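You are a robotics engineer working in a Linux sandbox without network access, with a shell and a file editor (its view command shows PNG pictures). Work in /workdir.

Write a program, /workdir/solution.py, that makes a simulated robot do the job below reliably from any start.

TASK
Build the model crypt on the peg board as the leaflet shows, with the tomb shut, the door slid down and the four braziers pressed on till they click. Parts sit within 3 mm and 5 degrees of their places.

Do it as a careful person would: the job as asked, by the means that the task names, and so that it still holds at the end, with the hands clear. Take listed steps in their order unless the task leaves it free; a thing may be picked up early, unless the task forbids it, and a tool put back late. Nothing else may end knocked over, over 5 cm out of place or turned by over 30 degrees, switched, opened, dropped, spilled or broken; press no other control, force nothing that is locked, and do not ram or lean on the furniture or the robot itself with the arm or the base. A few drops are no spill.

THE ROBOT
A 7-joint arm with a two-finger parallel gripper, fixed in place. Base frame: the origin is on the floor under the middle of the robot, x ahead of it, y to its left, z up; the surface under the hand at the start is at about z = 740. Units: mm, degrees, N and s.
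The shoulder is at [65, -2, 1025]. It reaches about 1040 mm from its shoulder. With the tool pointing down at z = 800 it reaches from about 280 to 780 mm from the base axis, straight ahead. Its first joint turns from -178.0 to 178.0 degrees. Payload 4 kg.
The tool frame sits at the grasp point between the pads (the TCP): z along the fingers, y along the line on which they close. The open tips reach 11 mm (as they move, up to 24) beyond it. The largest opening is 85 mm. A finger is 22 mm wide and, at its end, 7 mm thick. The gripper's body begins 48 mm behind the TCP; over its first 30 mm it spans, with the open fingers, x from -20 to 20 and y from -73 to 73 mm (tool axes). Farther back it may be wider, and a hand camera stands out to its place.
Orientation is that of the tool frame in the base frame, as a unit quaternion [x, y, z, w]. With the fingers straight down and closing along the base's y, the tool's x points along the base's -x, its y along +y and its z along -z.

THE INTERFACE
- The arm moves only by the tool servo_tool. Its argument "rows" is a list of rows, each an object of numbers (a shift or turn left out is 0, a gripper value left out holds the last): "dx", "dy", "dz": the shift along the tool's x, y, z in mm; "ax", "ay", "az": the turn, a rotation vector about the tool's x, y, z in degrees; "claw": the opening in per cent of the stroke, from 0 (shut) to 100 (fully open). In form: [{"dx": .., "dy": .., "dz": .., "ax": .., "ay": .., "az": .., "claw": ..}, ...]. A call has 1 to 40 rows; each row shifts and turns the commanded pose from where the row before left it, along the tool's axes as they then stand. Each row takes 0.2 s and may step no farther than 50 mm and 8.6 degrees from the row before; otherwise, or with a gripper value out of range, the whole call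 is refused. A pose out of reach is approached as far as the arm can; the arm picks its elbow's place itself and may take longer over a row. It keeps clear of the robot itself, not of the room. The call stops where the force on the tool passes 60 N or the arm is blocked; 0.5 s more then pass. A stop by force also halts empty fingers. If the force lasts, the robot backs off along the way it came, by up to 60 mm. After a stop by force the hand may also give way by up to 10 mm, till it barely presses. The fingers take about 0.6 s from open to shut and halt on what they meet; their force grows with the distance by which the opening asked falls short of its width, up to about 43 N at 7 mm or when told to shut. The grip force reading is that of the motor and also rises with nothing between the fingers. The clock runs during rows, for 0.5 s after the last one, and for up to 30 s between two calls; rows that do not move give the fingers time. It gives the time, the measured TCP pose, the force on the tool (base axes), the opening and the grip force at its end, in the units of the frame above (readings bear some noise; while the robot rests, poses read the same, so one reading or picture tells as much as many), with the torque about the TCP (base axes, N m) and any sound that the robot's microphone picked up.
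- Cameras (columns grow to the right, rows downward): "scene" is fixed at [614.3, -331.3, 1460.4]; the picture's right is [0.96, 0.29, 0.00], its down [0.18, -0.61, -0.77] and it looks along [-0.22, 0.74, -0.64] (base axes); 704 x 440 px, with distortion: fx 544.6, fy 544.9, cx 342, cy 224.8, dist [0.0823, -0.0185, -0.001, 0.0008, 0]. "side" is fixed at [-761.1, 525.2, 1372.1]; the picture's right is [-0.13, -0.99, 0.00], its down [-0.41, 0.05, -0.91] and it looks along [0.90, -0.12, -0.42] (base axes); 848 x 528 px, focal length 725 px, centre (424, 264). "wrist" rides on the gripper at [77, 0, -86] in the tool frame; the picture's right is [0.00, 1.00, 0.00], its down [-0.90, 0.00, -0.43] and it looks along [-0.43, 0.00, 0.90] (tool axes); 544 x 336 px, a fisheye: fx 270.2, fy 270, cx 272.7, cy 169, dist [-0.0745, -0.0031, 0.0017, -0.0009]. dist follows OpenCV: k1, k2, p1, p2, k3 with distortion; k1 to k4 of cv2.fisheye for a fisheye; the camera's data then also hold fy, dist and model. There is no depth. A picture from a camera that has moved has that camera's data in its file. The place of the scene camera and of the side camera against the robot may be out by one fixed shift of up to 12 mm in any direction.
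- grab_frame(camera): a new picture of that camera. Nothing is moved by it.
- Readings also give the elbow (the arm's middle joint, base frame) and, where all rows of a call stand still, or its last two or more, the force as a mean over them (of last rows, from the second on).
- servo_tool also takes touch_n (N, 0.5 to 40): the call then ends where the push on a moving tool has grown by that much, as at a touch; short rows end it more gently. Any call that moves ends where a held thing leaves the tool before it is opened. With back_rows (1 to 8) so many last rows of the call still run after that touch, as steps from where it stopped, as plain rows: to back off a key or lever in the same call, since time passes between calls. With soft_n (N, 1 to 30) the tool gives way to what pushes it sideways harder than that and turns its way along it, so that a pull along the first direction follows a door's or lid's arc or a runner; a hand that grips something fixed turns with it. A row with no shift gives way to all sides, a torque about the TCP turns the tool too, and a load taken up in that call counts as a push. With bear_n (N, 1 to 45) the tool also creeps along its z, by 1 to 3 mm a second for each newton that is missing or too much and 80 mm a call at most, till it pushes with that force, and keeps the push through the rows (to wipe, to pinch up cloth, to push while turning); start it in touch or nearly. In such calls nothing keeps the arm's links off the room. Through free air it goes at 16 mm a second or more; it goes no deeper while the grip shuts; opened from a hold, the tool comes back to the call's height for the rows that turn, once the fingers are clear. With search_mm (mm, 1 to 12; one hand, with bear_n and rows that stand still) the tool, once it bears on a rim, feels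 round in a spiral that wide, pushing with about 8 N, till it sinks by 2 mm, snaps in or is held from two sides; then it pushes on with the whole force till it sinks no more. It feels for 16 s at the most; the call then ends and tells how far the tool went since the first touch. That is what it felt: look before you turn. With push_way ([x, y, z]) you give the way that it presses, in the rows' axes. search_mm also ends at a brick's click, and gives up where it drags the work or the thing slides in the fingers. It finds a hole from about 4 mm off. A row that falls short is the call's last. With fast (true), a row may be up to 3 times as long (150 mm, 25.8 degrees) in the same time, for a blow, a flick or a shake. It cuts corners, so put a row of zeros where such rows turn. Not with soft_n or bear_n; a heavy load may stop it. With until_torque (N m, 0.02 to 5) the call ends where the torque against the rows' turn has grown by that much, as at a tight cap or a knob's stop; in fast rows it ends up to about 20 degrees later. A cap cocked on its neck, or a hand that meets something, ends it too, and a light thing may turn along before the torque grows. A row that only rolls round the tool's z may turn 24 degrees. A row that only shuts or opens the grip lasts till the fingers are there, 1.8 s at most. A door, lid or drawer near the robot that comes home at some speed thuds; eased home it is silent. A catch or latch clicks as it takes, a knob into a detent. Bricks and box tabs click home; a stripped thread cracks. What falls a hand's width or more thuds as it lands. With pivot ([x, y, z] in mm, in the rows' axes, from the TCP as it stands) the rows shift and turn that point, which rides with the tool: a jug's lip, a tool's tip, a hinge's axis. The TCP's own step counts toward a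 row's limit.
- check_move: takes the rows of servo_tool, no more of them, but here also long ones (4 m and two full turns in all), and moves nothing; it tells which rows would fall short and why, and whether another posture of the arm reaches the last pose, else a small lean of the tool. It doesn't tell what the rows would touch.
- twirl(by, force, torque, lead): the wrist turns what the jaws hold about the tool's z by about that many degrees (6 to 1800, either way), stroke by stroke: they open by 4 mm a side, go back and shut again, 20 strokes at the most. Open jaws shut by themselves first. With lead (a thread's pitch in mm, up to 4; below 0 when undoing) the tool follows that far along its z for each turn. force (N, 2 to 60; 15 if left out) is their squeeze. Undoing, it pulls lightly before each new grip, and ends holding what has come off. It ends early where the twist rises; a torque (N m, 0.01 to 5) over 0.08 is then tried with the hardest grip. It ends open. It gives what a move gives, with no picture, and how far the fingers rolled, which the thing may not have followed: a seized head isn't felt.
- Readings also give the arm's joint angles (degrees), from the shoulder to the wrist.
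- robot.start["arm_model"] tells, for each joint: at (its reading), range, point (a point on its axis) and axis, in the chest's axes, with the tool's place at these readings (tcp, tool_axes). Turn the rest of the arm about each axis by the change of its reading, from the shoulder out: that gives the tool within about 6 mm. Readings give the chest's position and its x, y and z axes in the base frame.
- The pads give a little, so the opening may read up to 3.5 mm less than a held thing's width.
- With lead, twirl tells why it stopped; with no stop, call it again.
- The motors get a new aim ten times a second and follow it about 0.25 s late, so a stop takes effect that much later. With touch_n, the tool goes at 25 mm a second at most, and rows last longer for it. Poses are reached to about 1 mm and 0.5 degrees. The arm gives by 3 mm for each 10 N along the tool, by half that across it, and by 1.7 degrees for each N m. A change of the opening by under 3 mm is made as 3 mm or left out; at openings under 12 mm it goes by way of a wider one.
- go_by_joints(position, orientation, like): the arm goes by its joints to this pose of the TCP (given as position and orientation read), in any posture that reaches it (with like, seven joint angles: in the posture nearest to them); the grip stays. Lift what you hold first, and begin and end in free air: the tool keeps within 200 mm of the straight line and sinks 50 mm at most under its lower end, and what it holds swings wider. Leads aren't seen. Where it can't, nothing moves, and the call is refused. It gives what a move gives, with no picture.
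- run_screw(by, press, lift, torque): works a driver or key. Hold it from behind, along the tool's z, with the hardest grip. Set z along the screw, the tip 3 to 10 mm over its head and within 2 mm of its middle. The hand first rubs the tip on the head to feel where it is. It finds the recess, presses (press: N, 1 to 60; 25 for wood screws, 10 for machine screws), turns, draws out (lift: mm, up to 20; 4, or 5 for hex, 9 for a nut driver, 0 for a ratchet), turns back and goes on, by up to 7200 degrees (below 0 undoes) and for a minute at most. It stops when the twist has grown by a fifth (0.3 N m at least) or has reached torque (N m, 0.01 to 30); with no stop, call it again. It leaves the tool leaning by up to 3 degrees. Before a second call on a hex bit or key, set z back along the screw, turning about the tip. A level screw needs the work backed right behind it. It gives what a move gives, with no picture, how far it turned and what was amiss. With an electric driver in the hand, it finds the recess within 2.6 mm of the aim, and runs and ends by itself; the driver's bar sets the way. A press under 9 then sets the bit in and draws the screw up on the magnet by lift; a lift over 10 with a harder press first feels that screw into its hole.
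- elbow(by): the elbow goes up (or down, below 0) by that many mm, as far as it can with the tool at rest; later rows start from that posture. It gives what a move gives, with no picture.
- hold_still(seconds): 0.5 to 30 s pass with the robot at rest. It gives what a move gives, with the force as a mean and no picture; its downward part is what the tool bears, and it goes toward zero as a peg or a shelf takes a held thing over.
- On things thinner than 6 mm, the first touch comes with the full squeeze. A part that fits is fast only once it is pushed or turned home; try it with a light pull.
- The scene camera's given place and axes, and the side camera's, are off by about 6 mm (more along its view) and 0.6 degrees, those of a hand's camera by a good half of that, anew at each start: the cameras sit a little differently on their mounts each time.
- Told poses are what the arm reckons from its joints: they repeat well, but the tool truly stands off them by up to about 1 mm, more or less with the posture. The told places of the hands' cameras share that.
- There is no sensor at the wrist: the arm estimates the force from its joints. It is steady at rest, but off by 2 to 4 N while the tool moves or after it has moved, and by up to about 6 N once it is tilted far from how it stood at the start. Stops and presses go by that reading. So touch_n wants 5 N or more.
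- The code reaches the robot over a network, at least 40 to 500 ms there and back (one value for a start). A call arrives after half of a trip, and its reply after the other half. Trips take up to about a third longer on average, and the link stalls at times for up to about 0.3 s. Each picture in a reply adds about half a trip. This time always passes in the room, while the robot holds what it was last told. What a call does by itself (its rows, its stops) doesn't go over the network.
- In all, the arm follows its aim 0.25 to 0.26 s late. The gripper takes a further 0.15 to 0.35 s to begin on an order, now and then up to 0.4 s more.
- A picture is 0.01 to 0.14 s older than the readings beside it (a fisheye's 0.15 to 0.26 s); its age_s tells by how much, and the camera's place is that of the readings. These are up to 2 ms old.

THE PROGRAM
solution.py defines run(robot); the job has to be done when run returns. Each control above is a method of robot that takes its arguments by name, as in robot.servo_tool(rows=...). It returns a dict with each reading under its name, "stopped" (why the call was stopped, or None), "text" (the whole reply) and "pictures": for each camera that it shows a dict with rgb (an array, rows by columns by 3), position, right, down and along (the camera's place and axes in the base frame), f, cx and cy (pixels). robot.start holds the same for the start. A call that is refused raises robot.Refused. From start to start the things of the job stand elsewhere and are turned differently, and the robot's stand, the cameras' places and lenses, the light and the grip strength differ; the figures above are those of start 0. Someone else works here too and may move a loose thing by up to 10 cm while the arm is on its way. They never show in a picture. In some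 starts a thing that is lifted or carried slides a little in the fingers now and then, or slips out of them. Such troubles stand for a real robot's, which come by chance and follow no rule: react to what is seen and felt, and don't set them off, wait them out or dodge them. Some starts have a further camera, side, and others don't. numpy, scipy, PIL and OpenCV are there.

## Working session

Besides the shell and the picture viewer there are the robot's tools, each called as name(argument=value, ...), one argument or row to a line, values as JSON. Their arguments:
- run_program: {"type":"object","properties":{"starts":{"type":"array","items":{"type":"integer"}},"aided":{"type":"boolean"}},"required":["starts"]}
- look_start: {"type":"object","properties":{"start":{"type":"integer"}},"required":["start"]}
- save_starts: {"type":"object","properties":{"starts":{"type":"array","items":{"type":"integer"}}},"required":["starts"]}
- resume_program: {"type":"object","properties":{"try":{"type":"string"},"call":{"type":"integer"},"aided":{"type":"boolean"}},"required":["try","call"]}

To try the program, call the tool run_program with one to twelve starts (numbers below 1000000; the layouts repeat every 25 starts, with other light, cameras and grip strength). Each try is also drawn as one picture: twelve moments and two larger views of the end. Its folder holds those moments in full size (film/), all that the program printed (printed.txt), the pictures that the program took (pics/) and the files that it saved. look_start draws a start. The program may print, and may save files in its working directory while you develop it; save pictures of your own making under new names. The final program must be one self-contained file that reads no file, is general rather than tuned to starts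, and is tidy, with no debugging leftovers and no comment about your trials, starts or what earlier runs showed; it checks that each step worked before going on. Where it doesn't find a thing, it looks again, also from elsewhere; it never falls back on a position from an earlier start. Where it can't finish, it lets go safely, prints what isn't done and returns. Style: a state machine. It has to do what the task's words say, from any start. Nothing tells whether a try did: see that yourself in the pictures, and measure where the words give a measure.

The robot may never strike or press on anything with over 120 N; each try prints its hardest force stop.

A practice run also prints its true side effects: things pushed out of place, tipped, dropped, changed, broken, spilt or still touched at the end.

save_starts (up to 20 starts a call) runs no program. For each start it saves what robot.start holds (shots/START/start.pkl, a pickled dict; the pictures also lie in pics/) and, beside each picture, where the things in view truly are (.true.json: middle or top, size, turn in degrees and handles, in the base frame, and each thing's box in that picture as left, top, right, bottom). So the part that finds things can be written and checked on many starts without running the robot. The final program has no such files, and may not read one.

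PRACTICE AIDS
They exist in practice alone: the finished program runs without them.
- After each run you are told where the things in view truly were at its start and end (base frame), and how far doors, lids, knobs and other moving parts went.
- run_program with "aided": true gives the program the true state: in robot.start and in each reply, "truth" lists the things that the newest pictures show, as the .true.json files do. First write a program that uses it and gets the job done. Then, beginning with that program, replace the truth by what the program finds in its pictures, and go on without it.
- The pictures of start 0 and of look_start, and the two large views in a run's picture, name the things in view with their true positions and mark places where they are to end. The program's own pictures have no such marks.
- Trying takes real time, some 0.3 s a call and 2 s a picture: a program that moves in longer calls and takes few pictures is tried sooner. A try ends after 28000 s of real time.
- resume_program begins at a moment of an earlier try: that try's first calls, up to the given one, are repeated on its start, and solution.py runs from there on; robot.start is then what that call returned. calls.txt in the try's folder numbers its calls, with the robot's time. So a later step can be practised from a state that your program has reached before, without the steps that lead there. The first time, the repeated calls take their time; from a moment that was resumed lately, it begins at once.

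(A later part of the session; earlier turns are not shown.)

```bash
cd /workdir; cat src/00_head.py src/10_models.py src/15_hand.py
```

```text
"""Builds the model crypt on the peg board, step by step as its leaflet shows.

The hand's camera finds the parts by their outlines against the green mat. A planner
picks a grasp that is clear both where a part lies and where it belongs, and sets the
part down in between when there is none. Every step is checked by sight and by feel.
Lengths are in mm, angles in degrees, forces in N.
"""
import enum
import functools
import itertools
from collections import Counter, namedtuple

import cv2
import numpy as np
from scipy.optimize import least_squares
from scipy.spatial import ConvexHull
from scipy.spatial.transform import Rotation


# ---------------------------------------------------------------- poses and shapes

QUARTERS = (0, 90, 180, 270)


def pose(x=0.0, y=0.0, z=0.0, yaw=0.0, pitch=0.0, roll=0.0):
    """A 4 x 4 transform: a shift, then turns about z, y and x."""
    angles = np.radians([yaw, pitch, roll])
    (cz, cy, cx), (sz, sy, sx) = np.cos(angles), np.sin(angles)
    return np.array([[cz * cy, cz * sy * sx - sz * cx, cz * sy * cx + sz * sx, x],
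                     [sz * cy, sz * sy * sx + cz * cx, sz * sy * cx - cz * sx, y],
                     [-sy, cy * sx, cy * cx, z],
                     [0.0, 0.0, 0.0, 1.0]])


def to_pose(vector):
    """The transform for a shift and a rotation vector."""
    frame = np.eye(4)
    frame[:3, :3] = cv2.Rodrigues(np.radians(vector[3:]))[0]
    frame[:3, 3] = vector[:3]
    return frame


def to_vector(frame):
    """The shift and the rotation vector of a transform."""
    return np.r_[frame[:3, 3], Rotation.from_matrix(frame[:3, :3]).as_rotvec(degrees=True)]


def inverse(frame):
    return np.linalg.inv(frame)


def apply(frame, points):
    return np.asarray(points, float) @ frame[:3, :3].T + frame[:3, 3]


def distance(a, b):
    """How far apart two poses are, and by what angle they differ."""
    step = to_vector(inverse(a) @ b)
    return np.linalg.norm(step[:3]), np.linalg.norm(step[3:])


def unit(vectors):
    return vectors / np.maximum(np.linalg.norm(vectors, axis=-1, keepdims=True), 1e-12)


class Solid:
    """A convex piece of a thing, given by its corners."""

    def __init__(self, corners, material):
        self.corners = np.asarray(corners, float)
        self.material = material
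        self.planes = np.unique(ConvexHull(self.corners).equations.round(5), axis=0)
        low, high = self.corners.min(0), self.corners.max(0)
        self.centre, self.half = (low + high) / 2, (high - low) / 2
        self.radius = np.linalg.norm(self.half)

    def cast(self, origin, rays):
        """The distance at which each ray meets the solid; infinite for a miss."""
        depth = np.full(len(rays), np.inf)
        toward = self.centre - origin
        near = np.flatnonzero(rays @ toward > np.sqrt(max(toward @ toward - self.radius ** 2, 0)))
        slope = rays[near] @ self.planes[:, :3].T
        slope[np.abs(slope) < 1e-9] = 1e-9
        reach = -(self.planes[:, :3] @ origin + self.planes[:, 3]) / slope
        enter = np.where(slope < 0, reach, 0).max(1)
        leave = np.where(slope > 0, reach, np.inf).min(1)
        depth[near] = np.where(enter < leave, enter, np.inf)
        return depth

    def rim(self, origin, spacing):
        """Points along the outline seen from origin, each with its outward direction."""
        along = unit(self.centre - origin)
        across = unit(np.cross(along, [0.31, 0.52, 0.05]))
        rays = self.corners - origin
        flat = rays @ np.array([across, np.cross(along, across)]).T / np.maximum(rays @ along, 1)[:, None]
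        ring = self.corners[cv2.convexHull(np.float32(flat * 1e3), returnPoints=False)[:, 0]]
        sides = np.roll(ring, -1, 0) - ring
        outward = unit(np.cross(ring - origin, sides))
        outward *= np.sign(np.sum(outward * (ring - self.corners.mean(0)), 1))[:, None]
        lengths = np.linalg.norm(sides, axis=1)
        ends = np.cumsum(lengths)
        marks = np.arange(spacing / 2, ends[-1], spacing)
        side = np.searchsorted(ends, marks)
        share = 1 - (ends[side] - marks) / lengths[side]
        return ring[side] + share[:, None] * sides[side], outward[side]


def block(xs, ys, zs, material='stone'):
    return Solid(list(itertools.product(xs, ys, zs)), material)


def drum(radii, heights, material, x=0.0, y=0.0):
    """An upright round solid with the given radius at each height."""
    turn = np.linspace(0, 2 * np.pi, 16, endpoint=False)
    return Solid([(x + r * np.cos(a), y + r * np.sin(a), z) for r, z in zip(radii, heights) for a in turn],
                 material)


def cast(solids, frame, origin, rays):
    """For each ray the distance to the nearest of the posed solids, and that solid's number."""
    origin, rays = apply(inverse(frame), origin), rays @ frame[:3, :3]
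    depths = np.array([solid.cast(origin, rays) for solid in solids])
    return depths.min(0), depths.argmin(0)


class Boxes:
    """Oriented boxes, for telling whether things would touch."""

    def __init__(self, frames, halves):
        self.frames, self.halves = np.reshape(frames, (-1, 4, 4)), np.reshape(halves, (-1, 3))

    @staticmethod
    def around(solids, margin=0.0):
        return Boxes([pose(*s.centre) for s in solids], [s.half + margin for s in solids])

    @staticmethod
    def join(groups):
        return Boxes(np.concatenate([g.frames for g in groups]), np.concatenate([g.halves for g in groups]))

    def at(self, frames):
        """The boxes carried to one pose, or to each of several."""
        frames = np.reshape(frames, (-1, 1, 4, 4))
        return Boxes(frames @ self.frames, np.tile(self.halves, (len(frames), 1)))

    def corners(self):
        signs = np.array(list(itertools.product((-1, 1), repeat=3)))
        return (np.einsum('nij,nkj->nki', self.frames[:, :3, :3], self.halves[:, None] * signs)
                + self.frames[:, None, :3, 3]).reshape(-1, 3)

    def bounds(self):
        return self.frames[:, :3, 3], np.einsum('nij,nj->ni', np.abs(self.frames[:, :3, :3]), self.halves)

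    def gap(self, other, enough=10.0):
        """The least gap to the other boxes, up to enough; below zero where they overlap."""
        (mine, my_size), (theirs, their_size) = self.bounds(), other.bounds()
        a, b = np.nonzero(np.all(np.abs(mine[:, None] - theirs) < my_size[:, None] + their_size + enough, 2))
        if not len(a):
            return enough
        axes_a, axes_b = (f[:, :3, :3].transpose(0, 2, 1) for f in (self.frames[a], other.frames[b]))
        crossed = np.cross(axes_a[:, :, None], axes_b[:, None]).reshape(-1, 9, 3)
        axes = np.concatenate([axes_a, axes_b, unit(crossed + 1e-7 * axes_a[:, :1])], 1)
        apart = np.abs(np.einsum('nkj,nj->nk', axes, theirs[b] - mine[a]))
        for own, halves in ((axes_a, self.halves[a]), (axes_b, other.halves[b])):
            apart -= np.einsum('nki,ni->nk', np.abs(axes @ own.transpose(0, 2, 1)), halves)
        return min(enough, apart.max(1).min())


# ---------------------------------------------------------------- the kit

EDGE = 25.4          # half a tile
PITCH = 51.8         # from peg to peg
WALL_Y = 19.9        # the middle of a tile's wall
PIN = 17.4           # a corner's pin, from the middle of its tile
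BOARD_HEIGHT = 14.0
BASE, STONES, THICK = (-EDGE, EDGE), (-24.7, 24.7), (15.1, 25.0)

TILE = [block(BASE, BASE, (0, 5), 'wood'), block(STONES, STONES, (5, 11.6))]
STAND = [block((-27.5, 27.5), (-18, 18), (-4, 20), 'wood')]
PEGS = np.array([(i * PITCH, j * PITCH, 3.6) for i in (-1, 0, 1) for j in (-1, 0, 1)])
BOARD = [block((-92, 92), (-104, 92), (-BOARD_HEIGHT, 0), 'board'),
         block((-19, 19), (-103, -78), (0, 5)), block((-19, 19), (-91, -78), (5, 10))]
BOARD += [block((x - 6.5, x + 6.5), (y - 6.5, y + 6.5), (0, 5.5), 'cream') for x, y, _ in PEGS]

SOLIDS = {
    'floor': TILE + [block((-4.2, 4.2), (-11, 11), (11, 18))],
    'wall': TILE + [block(STONES, THICK, (11, 63))],
    'doorway': TILE + [block((side * 17, side * 24.2), (14.6, 25.2), (11, 52.5)) for side in (-1, 1)]
    + [block((side * 13.2, side * 17), (14.6, 25.2), (11, 52)) for side in (-1, 1)],
    'corner': TILE + [block((-25, 24.7), THICK, (11, 63)), block((-25, -15.1), (-24.7, 25), (11, 63)),
                      block((-25.1, -9.4), (9.4, 25.1), (11, 67)), drum((3, 3), (67, 74), 'stone', -PIN, PIN)],
    'tomb': [block((-12, 12), (-21, 21), (0, 3), 'cream')]
    + [block((side * 8, side * 12), (-21, 21), (3, 18), 'cream') for side in (-1, 1)]
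    + [block((-8, 8), (side * 17, side * 21), (3, 18), 'cream') for side in (-1, 1)],
    'lid': [block((-7.5, 7.5), (-16.5, 16.5), (0, 4.3), 'cream'), block((-13, 13), (-22, 22), (4.3, 10.3), 'cream'),
            Solid([(-7.5, 0, 10.3), (7.5, 0, 10.3), (0, -16, 10.3), (0, 16, 10.3), (0, 0, 13)], 'gold')],
    'door': [block((-15.8, 15.8), (-1.5, 1.5), (1, 41), 'plank'), block((-24.4, 24.4), (-4.9, 4.9), (41, 50.2))],
    'brazier': [drum((8, 8), (0, 11), 'black'), drum((8, 9, 9), (11, 15, 16.6), 'black'),
                drum((7.8, 6, 0.5), (16.6, 20, 29), 'flame')],
}
TILES = ('floor', 'wall', 'doorway', 'corner')
IN_STAND = pose(z=4)

Slot = namedtuple('Slot', 'kind x y z yaw')    # on the board: its origin is the centre peg, the doorstep is at -y
TOMB = Slot('tomb', 0, 0, 13, 0)
SLOTS = [Slot('floor', 0, 0, 0, 0), TOMB, Slot('lid', 0, 0, 27.1, 0),
         Slot('wall', 0, PITCH, 0, 0), Slot('wall', -PITCH, 0, 0, 90), Slot('wall', PITCH, 0, 0, -90),
         Slot('doorway', 0, -PITCH, 0, 180),
         Slot('corner', -PITCH, PITCH, 0, 0), Slot('corner', -PITCH, -PITCH, 0, 90),
         Slot('corner', PITCH, -PITCH, 0, 180), Slot('corner', PITCH, PITCH, 0, -90),
         Slot('door', 0, -PITCH - WALL_Y, 13, 0)]
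SLOTS += [Slot('brazier', i * (PITCH + PIN), j * (PITCH + PIN), 67, 0) for i in (-1, 1) for j in (-1, 1)]
FLOOR_JOINTS = np.array([(x, -10.6, 12) for x in range(7, 23, 2)] + [(9.5, -y, 12) for y in range(13, 23, 2)])

# Log ratios of red and blue to green and log brightness against the mat: their means, then their spreads.
MATERIALS = {
    'stone': ((0.0, 0.0, 0.25), (0.07, 0.08, 0.6)),
    'board': ((0.0, 0.02, -0.25), (0.07, 0.07, 0.3)),
    'cream': ((0.04, -0.16, 0.45), (0.08, 0.08, 0.6)),
    'wood': ((0.09, -0.28, 0.1), (0.15, 0.14, 0.6)),
    'gold': ((0.16, -0.52, 0.3), (0.15, 0.25, 0.6)),
    'plank': ((0.25, -0.24, -0.6), (0.12, 0.18, 0.55)),
    'black': ((-0.02, -0.06, -0.55), (0.17, 0.17, 0.45)),
    'flame': ((0.47, -0.72, 0.15), (0.22, 0.3, 0.5)),
}
TELLING_MATERIALS = {'tomb': 'cream', 'lid': 'gold', 'door': 'plank', 'brazier': 'flame'}


def corners_of(kind):
    return np.concatenate([solid.corners for solid in SOLIDS[kind]])


def middle_of(kind):
    """About where a part's weight lies."""
    return np.average([s.centre for s in SOLIDS[kind]], 0, [s.half.prod() for s in SOLIDS[kind]])


def size_of(kind):
    return np.linalg.norm(np.ptp(corners_of(kind), axis=0))


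def area_of(kind):
    """The area that a part covers, on average over all sides."""
    return ConvexHull(corners_of(kind)).area / 4


def grounded(kind, frame):
    """A part's pose shifted so that it touches z = 0, with its middle over the origin."""
    return pose(*-apply(frame, middle_of(kind))[:2], -apply(frame, corners_of(kind))[:, 2].min()) @ frame


@functools.lru_cache(maxsize=None)
def resting_poses(kind):
    """The ways in which a part can lie on a table at z = 0, its usual one first."""
    if kind == 'brazier':
        return [pose(z=9, pitch=84) @ pose(z=-14.5), pose()]
    middle, planes, rests = middle_of(kind), ConvexHull(corners_of(kind)).equations, [pose()]
    for plane in sorted(planes, key=lambda p: -p[:3] @ middle - p[3]):
        down, height = plane[:3], -plane[:3] @ middle - plane[3]
        foot = middle + height * down
        if (planes @ np.r_[foot, 1]).max() < 0.1 and all(rest[2, :3] @ down > -0.99 for rest in rests):
            rest = np.eye(4)
            rest[:3, :3] = Rotation.align_vectors([[0, 0, -1]], [down])[0].as_matrix()
            rests.append(grounded(kind, rest))
    return rests


def toppled(kind, frame):
    """The rest into which a part falls when it is let go on the table at a slant."""
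    spokes, down = corners_of(kind) - middle_of(kind), -frame[2, :3]
    for _ in range(400):
        foot = spokes[(spokes @ down).argmax()]
        down = unit(down - 0.01 * unit(foot - (foot @ down) * down))
    return min(resting_poses(kind), key=lambda rest: rest[2, :3] @ down)


class Thing:
    """Something on the table: its solids, their pose, and the room to leave round them."""

    def __init__(self, solids, frame, margin):
        self.solids, self.pose, self.margin = solids, frame, margin

    @property
    def place(self):
        return apply(self.pose, np.mean([s.centre for s in self.solids], 0))

    def boxes(self, caution=1.0):
        return Boxes.around(self.solids, caution * self.margin).at(self.pose)


class Part(Thing):
    """A loose part of the kit, with the views that it was found in.

    An upright door comes with its stand, unless it is in its slot. A stray has fallen on or against other things.
    """

    def __init__(self, kind, frame, quality=0.0, views=(), stray=False, in_slot=False):
        self.kind, self.quality, self.views, self.stray = kind, quality, list(views), stray
        self.fallen = kind != 'brazier' and frame[2, 2] < 0.99
        self.in_stand = kind == 'door' and not (self.fallen or stray or in_slot)
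        super().__init__(SOLIDS[kind] + (STAND if self.in_stand else []), frame, 2.5)


USUAL_RESTS = [(kind, IN_STAND if kind == 'door' else resting_poses(kind)[0]) for kind in SOLIDS]
FALLEN_RESTS = [(kind, rest) for kind in SOLIDS for rest in resting_poses(kind)[1:]]


# ---------------------------------------------------------------- the hand and the arm

CAMERA = pose(77, 0, -86, pitch=-25.45)    # in the tool's frame; it looks along its z
FULLY_OPEN = 85.0
PALM = block((-20, 20), (-40, 40), (-80, -48))
HOUSING = [PALM, block((-42, 42), (-42, 42), (-150, -78)),
           block((40, 98), (-20, 20), (-125, -72)), block((0, 90), (-50, 50), (-185, -135)),
           block((-74, -38), (-19, 19), (-130, -76)), block((-49, 49), (-35, 35), (-365, -140)),
           block((-35, 35), (-49, 49), (-365, -140)), block((-75, 75), (-75, 75), (-365, -255))]
SHOULDER = np.array([60.0, 0.0, 1024.8])
UPPER_ARM, FOREARM, HAND = 420.8, 314.3, 309.5

# The joints but the third, which stays near zero: the range that is used, and how wide its uneasy ends are.
LOWEST_JOINTS = np.array([-60, -60, 16, -100, -113, -162])
HIGHEST_JOINTS = np.array([150, 120, 141, 100, 113, 162])
UNEASY = np.array([10, 10, 20, 40, 15, 45])
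BENT_BACK = 50.0    # the strain of a wrist that is nearly straight or bends upward from the forearm


def bearing(point):
    """The direction in which the shoulder sees a point."""
    return np.degrees(np.arctan2(point[1] - SHOULDER[1], point[0] - SHOULDER[0]))


def remoteness(points):
    """How far out from the shoulder a point lies, or each of many."""
    return np.linalg.norm(points[..., :2] - SHOULDER[:2], axis=-1)


def around_shoulder(radius, direction, z):
    return np.r_[SHOULDER[:2] + radius * pose(yaw=direction)[:2, 0], z]


def tip_reach(opening):
    """How far the finger tips stand out beyond the grasp point."""
    return np.sqrt(57.15 ** 2 - (opening / 2 - 4.9) ** 2) - 33.0


@functools.lru_cache(maxsize=None)
def finger_solids(opening):
    """Pads, their carriers and the links of both fingers, in the tool's frame."""
    face, tip = opening / 2, tip_reach(opening)
    solids = []
    for side in (-1, 1):
        for width, inner, outer, back, front in ((11, 0, 7.5, 38, 0), (13.5, 3, 14, 45, 19), (19.5, 1, 15, 58, 37),
                                                 (14, 10, 33, 60, 36)):
            solids.append(block((-width, width), (side * (face + inner), side * (face + outer)),
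                                (tip - back, tip - front), 'black'))
        solids.append(block((-20, 20), (side * 8, side * (62 + opening / 8)), (-95, tip - 56), 'black'))
    return solids


@functools.lru_cache(maxsize=None)
def hand_boxes(opening):
    return Boxes.join([Boxes.around(finger_solids(opening)), Boxes.around(HOUSING, 3)])


@functools.lru_cache(maxsize=None)
def hand_corners(opening):
    corners = hand_boxes(opening).corners()
    return corners[ConvexHull(corners).vertices]


def tool_pose(joints):
    swing, lift, bend, twist, flex, roll = joints
    return pose(*SHOULDER, yaw=swing, pitch=lift) @ pose(z=UPPER_ARM, pitch=bend) \
        @ pose(z=FOREARM, yaw=-twist, pitch=flex) @ pose(z=HAND, yaw=180 - roll)


def joints_for(tools):
    """The joint angles for one tool pose or for many, with the elbow up."""
    def corner(a, b, opposite):
        return np.arccos(np.clip((a ** 2 + b ** 2 - opposite ** 2) / (2 * a * b), -1, 1))

    wrist = tools[..., :3, 3] - HAND * tools[..., :3, 2] - SHOULDER
    span = np.linalg.norm(wrist, axis=-1)
    swing = np.arctan2(wrist[..., 1], wrist[..., 0])
    lift = np.arccos(wrist[..., 2] / span) - corner(UPPER_ARM, span, FOREARM)
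    bend = np.pi - corner(UPPER_ARM, FOREARM, span)
    forearm = Rotation.from_euler('ZY', np.stack([swing, lift + bend], -1)).as_matrix()
    hand = np.swapaxes(forearm, -1, -2) @ tools[..., :3, :3]
    twist = -np.arctan2(hand[..., 1, 2], hand[..., 0, 2])
    flex = np.arccos(np.clip(hand[..., 2, 2], -1, 1))
    roll = np.arctan2(hand[..., 2, 1], hand[..., 2, 0])
    joints = np.degrees(np.stack([swing, lift, bend, twist, flex, roll], -1))
    bent_back = (joints * [1, 1, 1, 1, -1, 1] + [180, 180, 180, 0, 180, 0]) % 360 - 180
    return np.where(np.abs(joints[..., 3:4]) > HIGHEST_JOINTS[3], bent_back, joints)


def strain(tools):
    """Zero for tool poses that the arm reaches with ease, more near its limits, infinite beyond them."""
    joints = joints_for(tools)
    spare = np.minimum(joints - LOWEST_JOINTS, HIGHEST_JOINTS - joints) / UNEASY
    wrist = np.where(joints[..., 4] < 15, BENT_BACK, np.clip(2 - joints[..., 4] / 15, 0, 1) ** 2)
    return np.where(spare.min(-1) < 0, np.inf, np.sum(np.clip(1 - spare, 0, 1) ** 2, -1) + wrist)


def leaned(tool):
    """The tool pose, leaning about its grasp point as far as it takes to bring the wrist within reach."""
    radial = pose(*tool[:3, 3], yaw=bearing(tool[:3, 3]))
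    for lean in np.arange(0, 45, 0.5):
        result = radial @ pose(pitch=-lean) @ inverse(radial) @ tool
        if joints_for(result)[2] >= LOWEST_JOINTS[2]:
            break
    return result


def raised(tool, height):
    """The tool pose drawn back as steeply upward as it can be with no shift along the closing line."""
    return leaned(pose(*height * unit([0, 0, 1] - tool[2, 1] * tool[:3, 1])) @ tool)
```

```bash
cd /workdir; cat src/40_survey.py; cat src/60_arm.py
```

```text
# ---------------------------------------------------------------- surveying the table

CELL, MAP_CORNER, MAP_SIZE = 2.0, np.array([-350.0, -450.0]), 780
EMPTY_STAND_QUALITY = 0.38    # up to this the bare stand fits the door in its stand
LEAFLET_LEAN, LEAFLET_SECTION = 27.0, ((0, 0), (0, 315), (178, 91))


def best_views(views, point, count):
    """The nearest views that show a point well."""
    around = point + 20 * np.array([(1, 1, 0), (1, -1, 0), (-1, 1, 0), (-1, -1, 0)])
    return sorted((v for v in views if v.shows(around).all()), key=lambda v: np.linalg.norm(v.origin - point))[:count]


def brightness(views, points):
    return np.mean([view.sample(view.light, view.project(points)) for view in views])


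def colour_agreement(view, solids, frame):
    """From 0 to 1, how well a view shows the colours that a posed thing should have."""
    pixels, _, number = view.faces(solids, frame, 400)
    features = view.colour[pixels[:, 1], pixels[:, 0]]
    materials = np.array([s.material for s in solids])[number]
    names = np.unique(materials)
    if not len(names):
        return 0.0
    return np.average([likeness(features[materials == name], name).mean() for name in names],
                      weights=[np.sqrt(np.sum(materials == name)) for name in names])


def judge(views, solids, frame):
    """How much outline a posed thing explains in the views, and from 0 to 1 how well it fits them."""
    length = matched = agreement = 0.0
    mirrors_mat = any(solid.material == 'black' for solid in solids)
    for view in views:
        rings = cv2.findContours(view.mask(solids, frame), cv2.RETR_LIST, cv2.CHAIN_APPROX_NONE)[0]
        if rings:
            columns, rows = np.concatenate(rings)[:, 0].T
            weights = view.open[rows, columns] * np.linalg.norm(frame[:3, 3] - view.origin) / view.focal[0]
            offsets = view.into_mat[rows, columns]
            beyond_mat = ~view.before_mat[rows, columns] & (offsets < -2.2)
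            weights[beyond_mat] *= 0.6
            weights[mirrors_mat & (offsets > 1.5) & (view.colour[rows, columns, 2] < -0.45)] = 0
            length += weights.sum()
            matched += weights @ np.where(beyond_mat, np.clip(view.contrast[rows, columns] / 0.04 - 1, -0.5, 1),
                                          np.exp(-(offsets / 2.2) ** 4) - 2.0 * (offsets > 2.5))
        agreement += colour_agreement(view, solids, frame) / len(views)
    return matched * agreement, matched * agreement / max(length, 1)


def floor_turned_right(views, frame):
    """Of a floor tile's four quarter turns, the one whose small stones lie where the views show them."""
    turns = [frame @ pose(yaw=yaw) for yaw in QUARTERS]
    return min(turns, key=lambda turned: brightness(views, apply(turned, FLOOR_JOINTS)))


def tomb_turned_right(views, frame):
    """A tomb's pose or that pose upside down, whichever has the wide hollow on top and the narrow socket beneath."""
    turns, scores = [frame, frame @ pose(z=18, pitch=180)], [0.0, 0.0]
    for view, k in itertools.product(views, (0, 1)):
        face = turns[k] @ pose(z=18)
        ray = view.origin - face[:3, 3]
        if unit(ray) @ face[:3, 2] > 0.42:
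            light, x, y = surface(view, view.light, face, 19.5, 0.5)
            within = np.abs(x) < 11
            hollow, socket = (np.corrcoef(-light[within], ((np.abs(x) < width) & (np.abs(y) < length))[within])[0, 1]
                              for width, length in ((8, 17), (5.2, 12)))
            scores[k] += (hollow - socket) / np.linalg.norm(ray)
    return turns[int(scores[1] > scores[0])]


def to_cells(points):
    return (np.asarray(points)[..., :2] - MAP_CORNER) / CELL


def footprint(solids, frame, shape, corner=MAP_CORNER):
    """The cells of a map that lie under a posed thing."""
    image = np.zeros(shape, np.uint8)
    for solid in solids:
        ring = cv2.convexHull(np.float32((apply(frame, solid.corners)[:, :2] - corner) / CELL))
        cv2.fillConvexPoly(image, np.int32(np.round(ring * 8)), 1, shift=3)
    return image


def grown(mask, by):
    """A mask of the map, grown (or shrunk, below zero) by some mm."""
    kernel = cv2.getStructuringElement(cv2.MORPH_ELLIPSE, (2 * int(abs(by) / CELL) + 1,) * 2)
    return (cv2.dilate if by > 0 else cv2.erode)(np.uint8(mask), kernel) > 0


def blobs(mask, least_area):
    """The connected pieces of a mask, the largest first."""
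    count, labels, stats, _ = cv2.connectedComponentsWithStats(np.uint8(mask))
    areas = stats[:, cv2.CC_STAT_AREA] * CELL ** 2
    return [labels == k for k in sorted(range(1, count), key=lambda k: -areas[k]) if areas[k] >= least_area]


def hull_of(masks):
    """The mask of the convex hull round some masks."""
    image = np.uint8(np.any(masks, 0))
    return cv2.fillConvexPoly(image, cv2.convexHull(cv2.findNonZero(image)), 1) if image.any() else image


class Stencil:
    """A thing's footprint at all turns, for finding where it fills a piece of the map."""

    def __init__(self, solids, rest, step):
        self.rest, self.kernels = rest, {}
        self.half = int(max(np.hypot(*apply(rest, s.corners)[:, :2].T).max() for s in solids) / CELL) + 4
        for yaw in range(0, 360, step):
            inside = footprint(solids, pose(yaw=yaw) @ rest, (2 * self.half + 1,) * 2, -self.half * CELL) > 0
            core, ring = grown(inside, -2), grown(inside, 4) & ~inside
            self.kernels[yaw] = np.float32(core / max(core.sum(), 1) - 0.5 * ring / ring.sum())

    def placings(self, blob):
        left, top, width, height = cv2.boundingRect(np.uint8(blob))
        patch = np.pad(np.float32(blob[top:top + height, left:left + width]), self.half)
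        found, chosen = [], []
        for yaw, kernel in self.kernels.items():
            _, fill, _, (column, row) = cv2.minMaxLoc(cv2.matchTemplate(patch, kernel, cv2.TM_CCORR))
            found.append((fill, yaw, *(MAP_CORNER + CELL * np.array([left + column, top + row]))))
        for fill, yaw, x, y in sorted(found, reverse=True):
            if fill > 0.68 and all(abs((yaw - other + 180) % 360 - 180) > 50 for _, _, other in chosen):
                chosen.append((x, y, yaw))
        return [pose(x, y, yaw=yaw) @ self.rest for x, y, yaw in chosen]


def best_part(views, guesses):
    """Of some guessed parts, the one that explains the views best once it is fitted; None if none fits."""
    best, best_score = None, 0.0
    for guess in guesses:
        frame = fit_outline(views[:3], guess.solids, guess.pose, FLAT, (5, 3), spacing=3).pose
        score, quality = judge(views, guess.solids, frame)
        if quality > 0.2 and score > best_score:
            best, best_score = Part(guess.kind, frame, quality, views), score
    if best and best.kind == 'floor' and best.pose[2, 2] > 0.9:
        return Part('floor', floor_turned_right(views[:3], best.pose), best.quality, views)
    if best and best.kind == 'tomb':
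        return Part('tomb', tomb_turned_right(views, best.pose), best.quality, views)
    return best


def seen_closely(view, part, kinds):
    """A part as a close view shows it, or None. A standing tile's kind and quarter turn are judged anew."""
    seen = best_part([view], [part])
    if seen and part.views and part.kind in TILES and part.pose[2, 2] > 0.99:
        guesses = [Part(kind, seen.pose @ pose(yaw=yaw)) for kind in TILES if kind in kinds for yaw in QUARTERS]
        seen = best_part([view], [max(guesses, key=lambda guess: judge([view] * 3 + part.views, guess.solids,
                                                                       guess.pose)[0])])
    return seen and Part(seen.kind, seen.pose)


def unexplained(view, things, points):
    """Which of the points on the table the view shows as neither mat nor one of the things."""
    known = np.zeros(view.open.shape, np.uint8)
    for thing in things:
        known |= view.mask(thing.solids, thing.pose)
    strange = np.float32(view.into_mat < 0) * view.open * (1 - cv2.dilate(known, np.ones((7, 7))))
    return view.sample(strange, view.project_grid(points)) > 0.5


class Survey:
    """What a set of views shows of the table: the bare mat, and what stands on it."""

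    def __init__(self, views, table):
        self.views, self.table = views, table
        x, y = np.meshgrid(*(start + CELL * np.arange(MAP_SIZE) for start in MAP_CORNER))
        self.points = np.stack([x, y, np.full_like(x, table + 5)], -1, dtype=np.float32)
        self.mat, steepest, self.colour = np.zeros(x.shape, bool), np.zeros(x.shape), np.zeros_like(self.points)
        for view in views:
            pixels = view.project_grid(self.points)
            steep = unit(np.float32(view.origin) - self.points)[..., 2] * (view.sample(view.open, pixels) > 0.99)
            self.mat |= (steep > 0.6) & (view.sample(view.into_mat, pixels) > 0.9)
            better = steep > steepest
            self.colour[better], steepest[better] = view.sample(view.colour, pixels)[better], steep[better]
        self.top = hull_of(blobs(self.mat, 50000)[:1] or [self.mat])
        self.taken = grown(self.top, -6) & ~self.mat

    def cover(self, thing, margin=6):
        return grown(footprint(thing.solids, thing.pose, self.mat.shape), margin)

    def board(self):
        """A rough pose for the middle of the peg board's top, true but for quarter turns; or None."""
        dark = self.taken & grown(grown(likeness(self.colour, 'board') > 0.3, 16), -16)
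        stencil = Stencil([block((-94, 94), (-94, 94), (-1, 0))], pose(z=self.table + BOARD_HEIGHT), 3)
        for blob in blobs(grown(grown(dark, -10), 10), 20000):
            for frame in stencil.placings(blob):
                return frame
        return None

    def leaflets(self, facing):
        """The leaflets, as wedges that lean back from the straight white edges that face the robot."""
        paper = (self.colour[..., 2] > 0.3) & (self.colour[..., 1] > -0.2)
        ahead = np.int32(np.round(3 * pose(yaw=facing)[1::-1, 0]))
        edge = self.taken & grown(self.mat, 2) & np.roll(self.mat, ahead, (0, 1)) & np.roll(paper, -ahead, (0, 1))
        points, found = self.points[edge & np.roll(self.taken, -5 * ahead, (0, 1))], []
        while len(points) > 50:
            lines = []
            for yaw in facing + np.arange(-40, 40, 0.5):
                depth = np.sort(points @ pose(yaw=yaw)[:3, 0])
                counts = np.searchsorted(depth, depth + 4) - np.arange(len(depth))
                lines.append((counts.max(), yaw, depth[counts.argmax()] + 2))
            _, yaw, depth = max(lines)
            frame = pose(yaw=yaw) @ pose(depth, 0, self.table)
            behind, along, _ = apply(inverse(frame), points).T
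            line = np.sort(along[np.abs(behind) < 4])
            between = apply(frame, [(15, middle, 0) for middle in (line[1:] + line[:-1]) / 2])
            bare = View.sample(np.float32(self.mat), to_cells(between)) > 0.5
            run = max(np.split(line, np.flatnonzero((np.diff(line) > 90) | bare & (np.diff(line) > 10)) + 1), key=len)
            if len(run) < 40:
                break
            wedge = Solid([(x, y, z) for x, z in LEAFLET_SECTION for y in (run[0] - 9, run[-1] + 9)], 'stone')
            found.append(Thing([wedge], frame @ pose(pitch=LEAFLET_LEAN), 6))
            points = points[(behind < -8) | (along < run[0] - 20) | (along > run[-1] + 20)]
        return found

    def walls(self, facing):
        """Boxes that stand for whatever lies beyond the far edges of the mat."""
        frames = [pose(z=self.table, yaw=facing + turn) for turn in range(-40, 41, 5)]
        return [Boxes(frame @ pose((self.points[self.top > 0] @ frame[:3, 0]).max() + 130), (100, 2000, 2000))
                for frame in frames]

    def card(self):
        """The area of the large, flat sheets of card."""
        area = np.zeros_like(self.mat)
        for blob in blobs(grown(grown(self.taken & (likeness(self.colour, 'wood') > 0.3), -4), 4), 10000):
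            area |= grown(grown(blob, 12), -6)
        return area

    def parts(self, area, rests):
        """The parts found within an area of the map, the surest first."""
        stencils = [(kind, Stencil(Part(kind, rest).solids, pose(z=self.table) @ rest, 6)) for kind, rest in rests]
        parts, pieces = [], blobs(area, 100) if rests else []
        while pieces:
            blob = pieces.pop()
            views = best_views(self.views, self.points[blob].mean(0), 6)
            guesses = (Part(kind, frame) for kind, stencil in stencils for frame in stencil.placings(blob))
            part = best_part(views, guesses) if views else None
            if part:
                parts.append(part)
                area = area & ~self.cover(part)
                pieces += blobs(grown(grown(blob & area, -2), 2), 100)
        return sorted(parts, key=lambda part: -part.quality)

    def unmoved(self, parts):
        """Those parts of an earlier survey that show as well as before at their places."""
        pairs = [(best_part(best_views(self.views, old.place, 6), [old]), old) for old in parts if old.views]
        return [new for new, old in pairs
                if new and new.quality > 0.8 * old.quality and distance(new.pose, old.pose)[0] < 3]

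    def beyond(self, area, things):
        """That much of an area as isn't merely hidden behind the things."""
        return area & np.any([unexplained(view, things, self.points) for view in self.views], 0)

    def columns(self, area, material='stone', height=None):
        """Upright blocks over an area of the map, as high as the views leave room for."""
        things = []
        for blob in blobs(area, 40):
            points = self.points[blob]
            squares = np.int32((points[:, :2] - points[:, :2].min(0)) // 70) @ [1, 1000]
            for square in np.unique(squares):
                cells = points[squares == square]
                (x, y), (length, width), yaw = cv2.minAreaRect(cells[:, :2].copy())
                top = height or self.height_over(cells[::len(cells) // 60 + 1])
                solid = block((-length / 2 - 2, length / 2 + 2), (-width / 2 - 2, width / 2 + 2), (0, top), material)
                things.append(Thing([solid], pose(x, y, self.table, yaw), 3 + max(top - 100, 0) / 10))
        return things

    def height_over(self, cells):
        levels = np.arange(5, 300, 5)
        points = cells[:, None] + levels[:, None] * [0, 0, 1]
        free = np.zeros(points.shape[:2], bool)
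        free[:, -1] = True
        for view in self.views:
            pixels = view.project(points)
            free |= (view.sample(view.into_mat, pixels) > 0.9) & (view.sample(view.open, pixels) > 0.99)
        return 5.0 + levels[free.argmax(1).max()]


# ---------------------------------------------------------------- moving

GUARD = 10.0    # the push at which a move near things ends


class Blocked(Exception):
    """The hand met something where the way should be free, or can't get there."""


class Dropped(Exception):
    """The part has left the fingers."""


def line(start, goal, step, least_rows=1):
    """Poses a row apart on the straight way to the goal."""
    shift, turn = goal[:3, 3] - start[:3, 3], to_vector(inverse(start) @ goal)[3:]
    rows = max(int(max(np.linalg.norm(shift) / step, np.linalg.norm(turn) / 8.3)) + 1, least_rows)
    return [pose(*shift * k / rows) @ start @ to_pose(np.r_[0, 0, 0, turn * k / rows]) for k in range(1, rows + 1)]


class Arm:
    """The robot's controls, in terms of tool poses."""

    def __init__(self, robot):
        self.robot, self.reading = robot, robot.start
        self.aim = self.tool           # the commanded pose, from which the rows count
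        self.mount = inverse(self.tool) @ camera_pose(robot.start['pictures']['wrist'])
        self.correction = np.eye(4)    # of the camera on its mount
        self.load = None               # the width of what the fingers hold
        self.shut = self.clicked = False

    @property
    def tool(self):
        frame = pose(*self.reading['position'])
        frame[:3, :3] = Rotation.from_quat(self.reading['orientation']).as_matrix()
        return frame

    @property
    def opening(self):
        return self.reading['gripper_width']

    @property
    def elbow_swing(self):
        """How far the elbow has drifted out of the upright plane in which the planner has it."""
        return abs(self.reading['joint angles'][2])

    def take(self, reading, aim=None):
        """Notes a reply. The aim is drawn toward the measured pose, so that its errors don't add up."""
        self.reading = reading
        self.aim = self.tool if aim is None or reading['stopped'] else line(aim, self.tool, np.inf, 2)[0]
        self.clicked |= any(sound in str(reading.get('heard')) for sound in ('snap', 'click'))
        if self.load and (self.opening < self.load / 2 or 'left the tool' in str(reading['stopped'])):
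            self.load = None
            raise Dropped()

    def look(self):
        picture = self.robot.grab_frame(camera='wrist')['pictures']['wrist']
        return View(picture, camera_pose(picture) @ inverse(self.mount), round(self.opening), self.correction)

    def follow(self, stations, step=48.0, opening=None, **options):
        """Leads the tool through the stations; tells whether nothing stopped it."""
        way = [self.aim]
        for station in stations:
            way += line(way[-1], station, step)
        way += [way[-1]] * 2
        rows = [dict(zip(('dx', 'dy', 'dz', 'ax', 'ay', 'az'), map(float, to_vector(inverse(a) @ b))))
                for a, b in zip(way, way[1:])]
        if opening is not None:
            rows[0]['claw'], self.shut = 100 * min(opening / FULLY_OPEN, 1.0), opening == 0
        for first in range(0, len(rows), 40):
            self.take(self.robot.servo_tool(rows=rows[first:first + 40], **options), way[min(first + 40, len(rows))])
            if self.reading['stopped']:
                return False
        return True

    def travel(self, stations, **options):
        """Leads the tool through free air."""
        if not self.follow(stations, **options):
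            raise Blocked()

    def settle(self, goal):
        """Takes the tool the last bit of the way to a pose."""
        for _ in range(3):
            if max(distance(self.tool, goal)) < 0.8:
                return
            self.travel([goal], step=5, touch_n=GUARD)
        if max(distance(self.tool, goal)) > 2:
            raise Blocked()

    def take_posture(self, goal):
        """Goes by the joints to a pose high above the table, in the posture that the planner reckons with."""
        joints = np.insert(joints_for(goal), 2, 0)
        self.take(self.robot.go_by_joints(position=goal[:3, 3].tolist(), like=joints.tolist(),
                                          orientation=Rotation.from_matrix(goal[:3, :3]).as_quat().tolist()))

    def set_fingers(self, opening):
        self.load = None
        self.follow([], opening=opening)

    def grip(self, plausible):
        """Shuts the fingers; tells whether they hold something of a plausible width."""
        self.set_fingers(0)
        self.load = self.opening if plausible(self.opening) else None
        return self.load is not None

    def pinches_something(self):
        """Lets the fingers come to rest; tells whether they squeeze anything."""
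        self.follow([])
        return self.shut and self.opening > 3

    def feel_down(self, depth, force, step=1.5):
        """Lowers the tool till it meets that force, by the depth at most, and eases off there."""
        goal = pose(z=-depth) @ self.aim
        if self.follow([goal], step, touch_n=force) and distance(self.tool, goal)[0] > 2:
            self.aim = goal
            self.follow([self.tool])

    def feel_round(self, reach, force):
        """Bears down and circles till the part sinks, then pushes it home."""
        self.follow([], bear_n=force, search_mm=reach, push_way=(-self.tool[2, :3]).tolist())
        self.aim = self.tool
```

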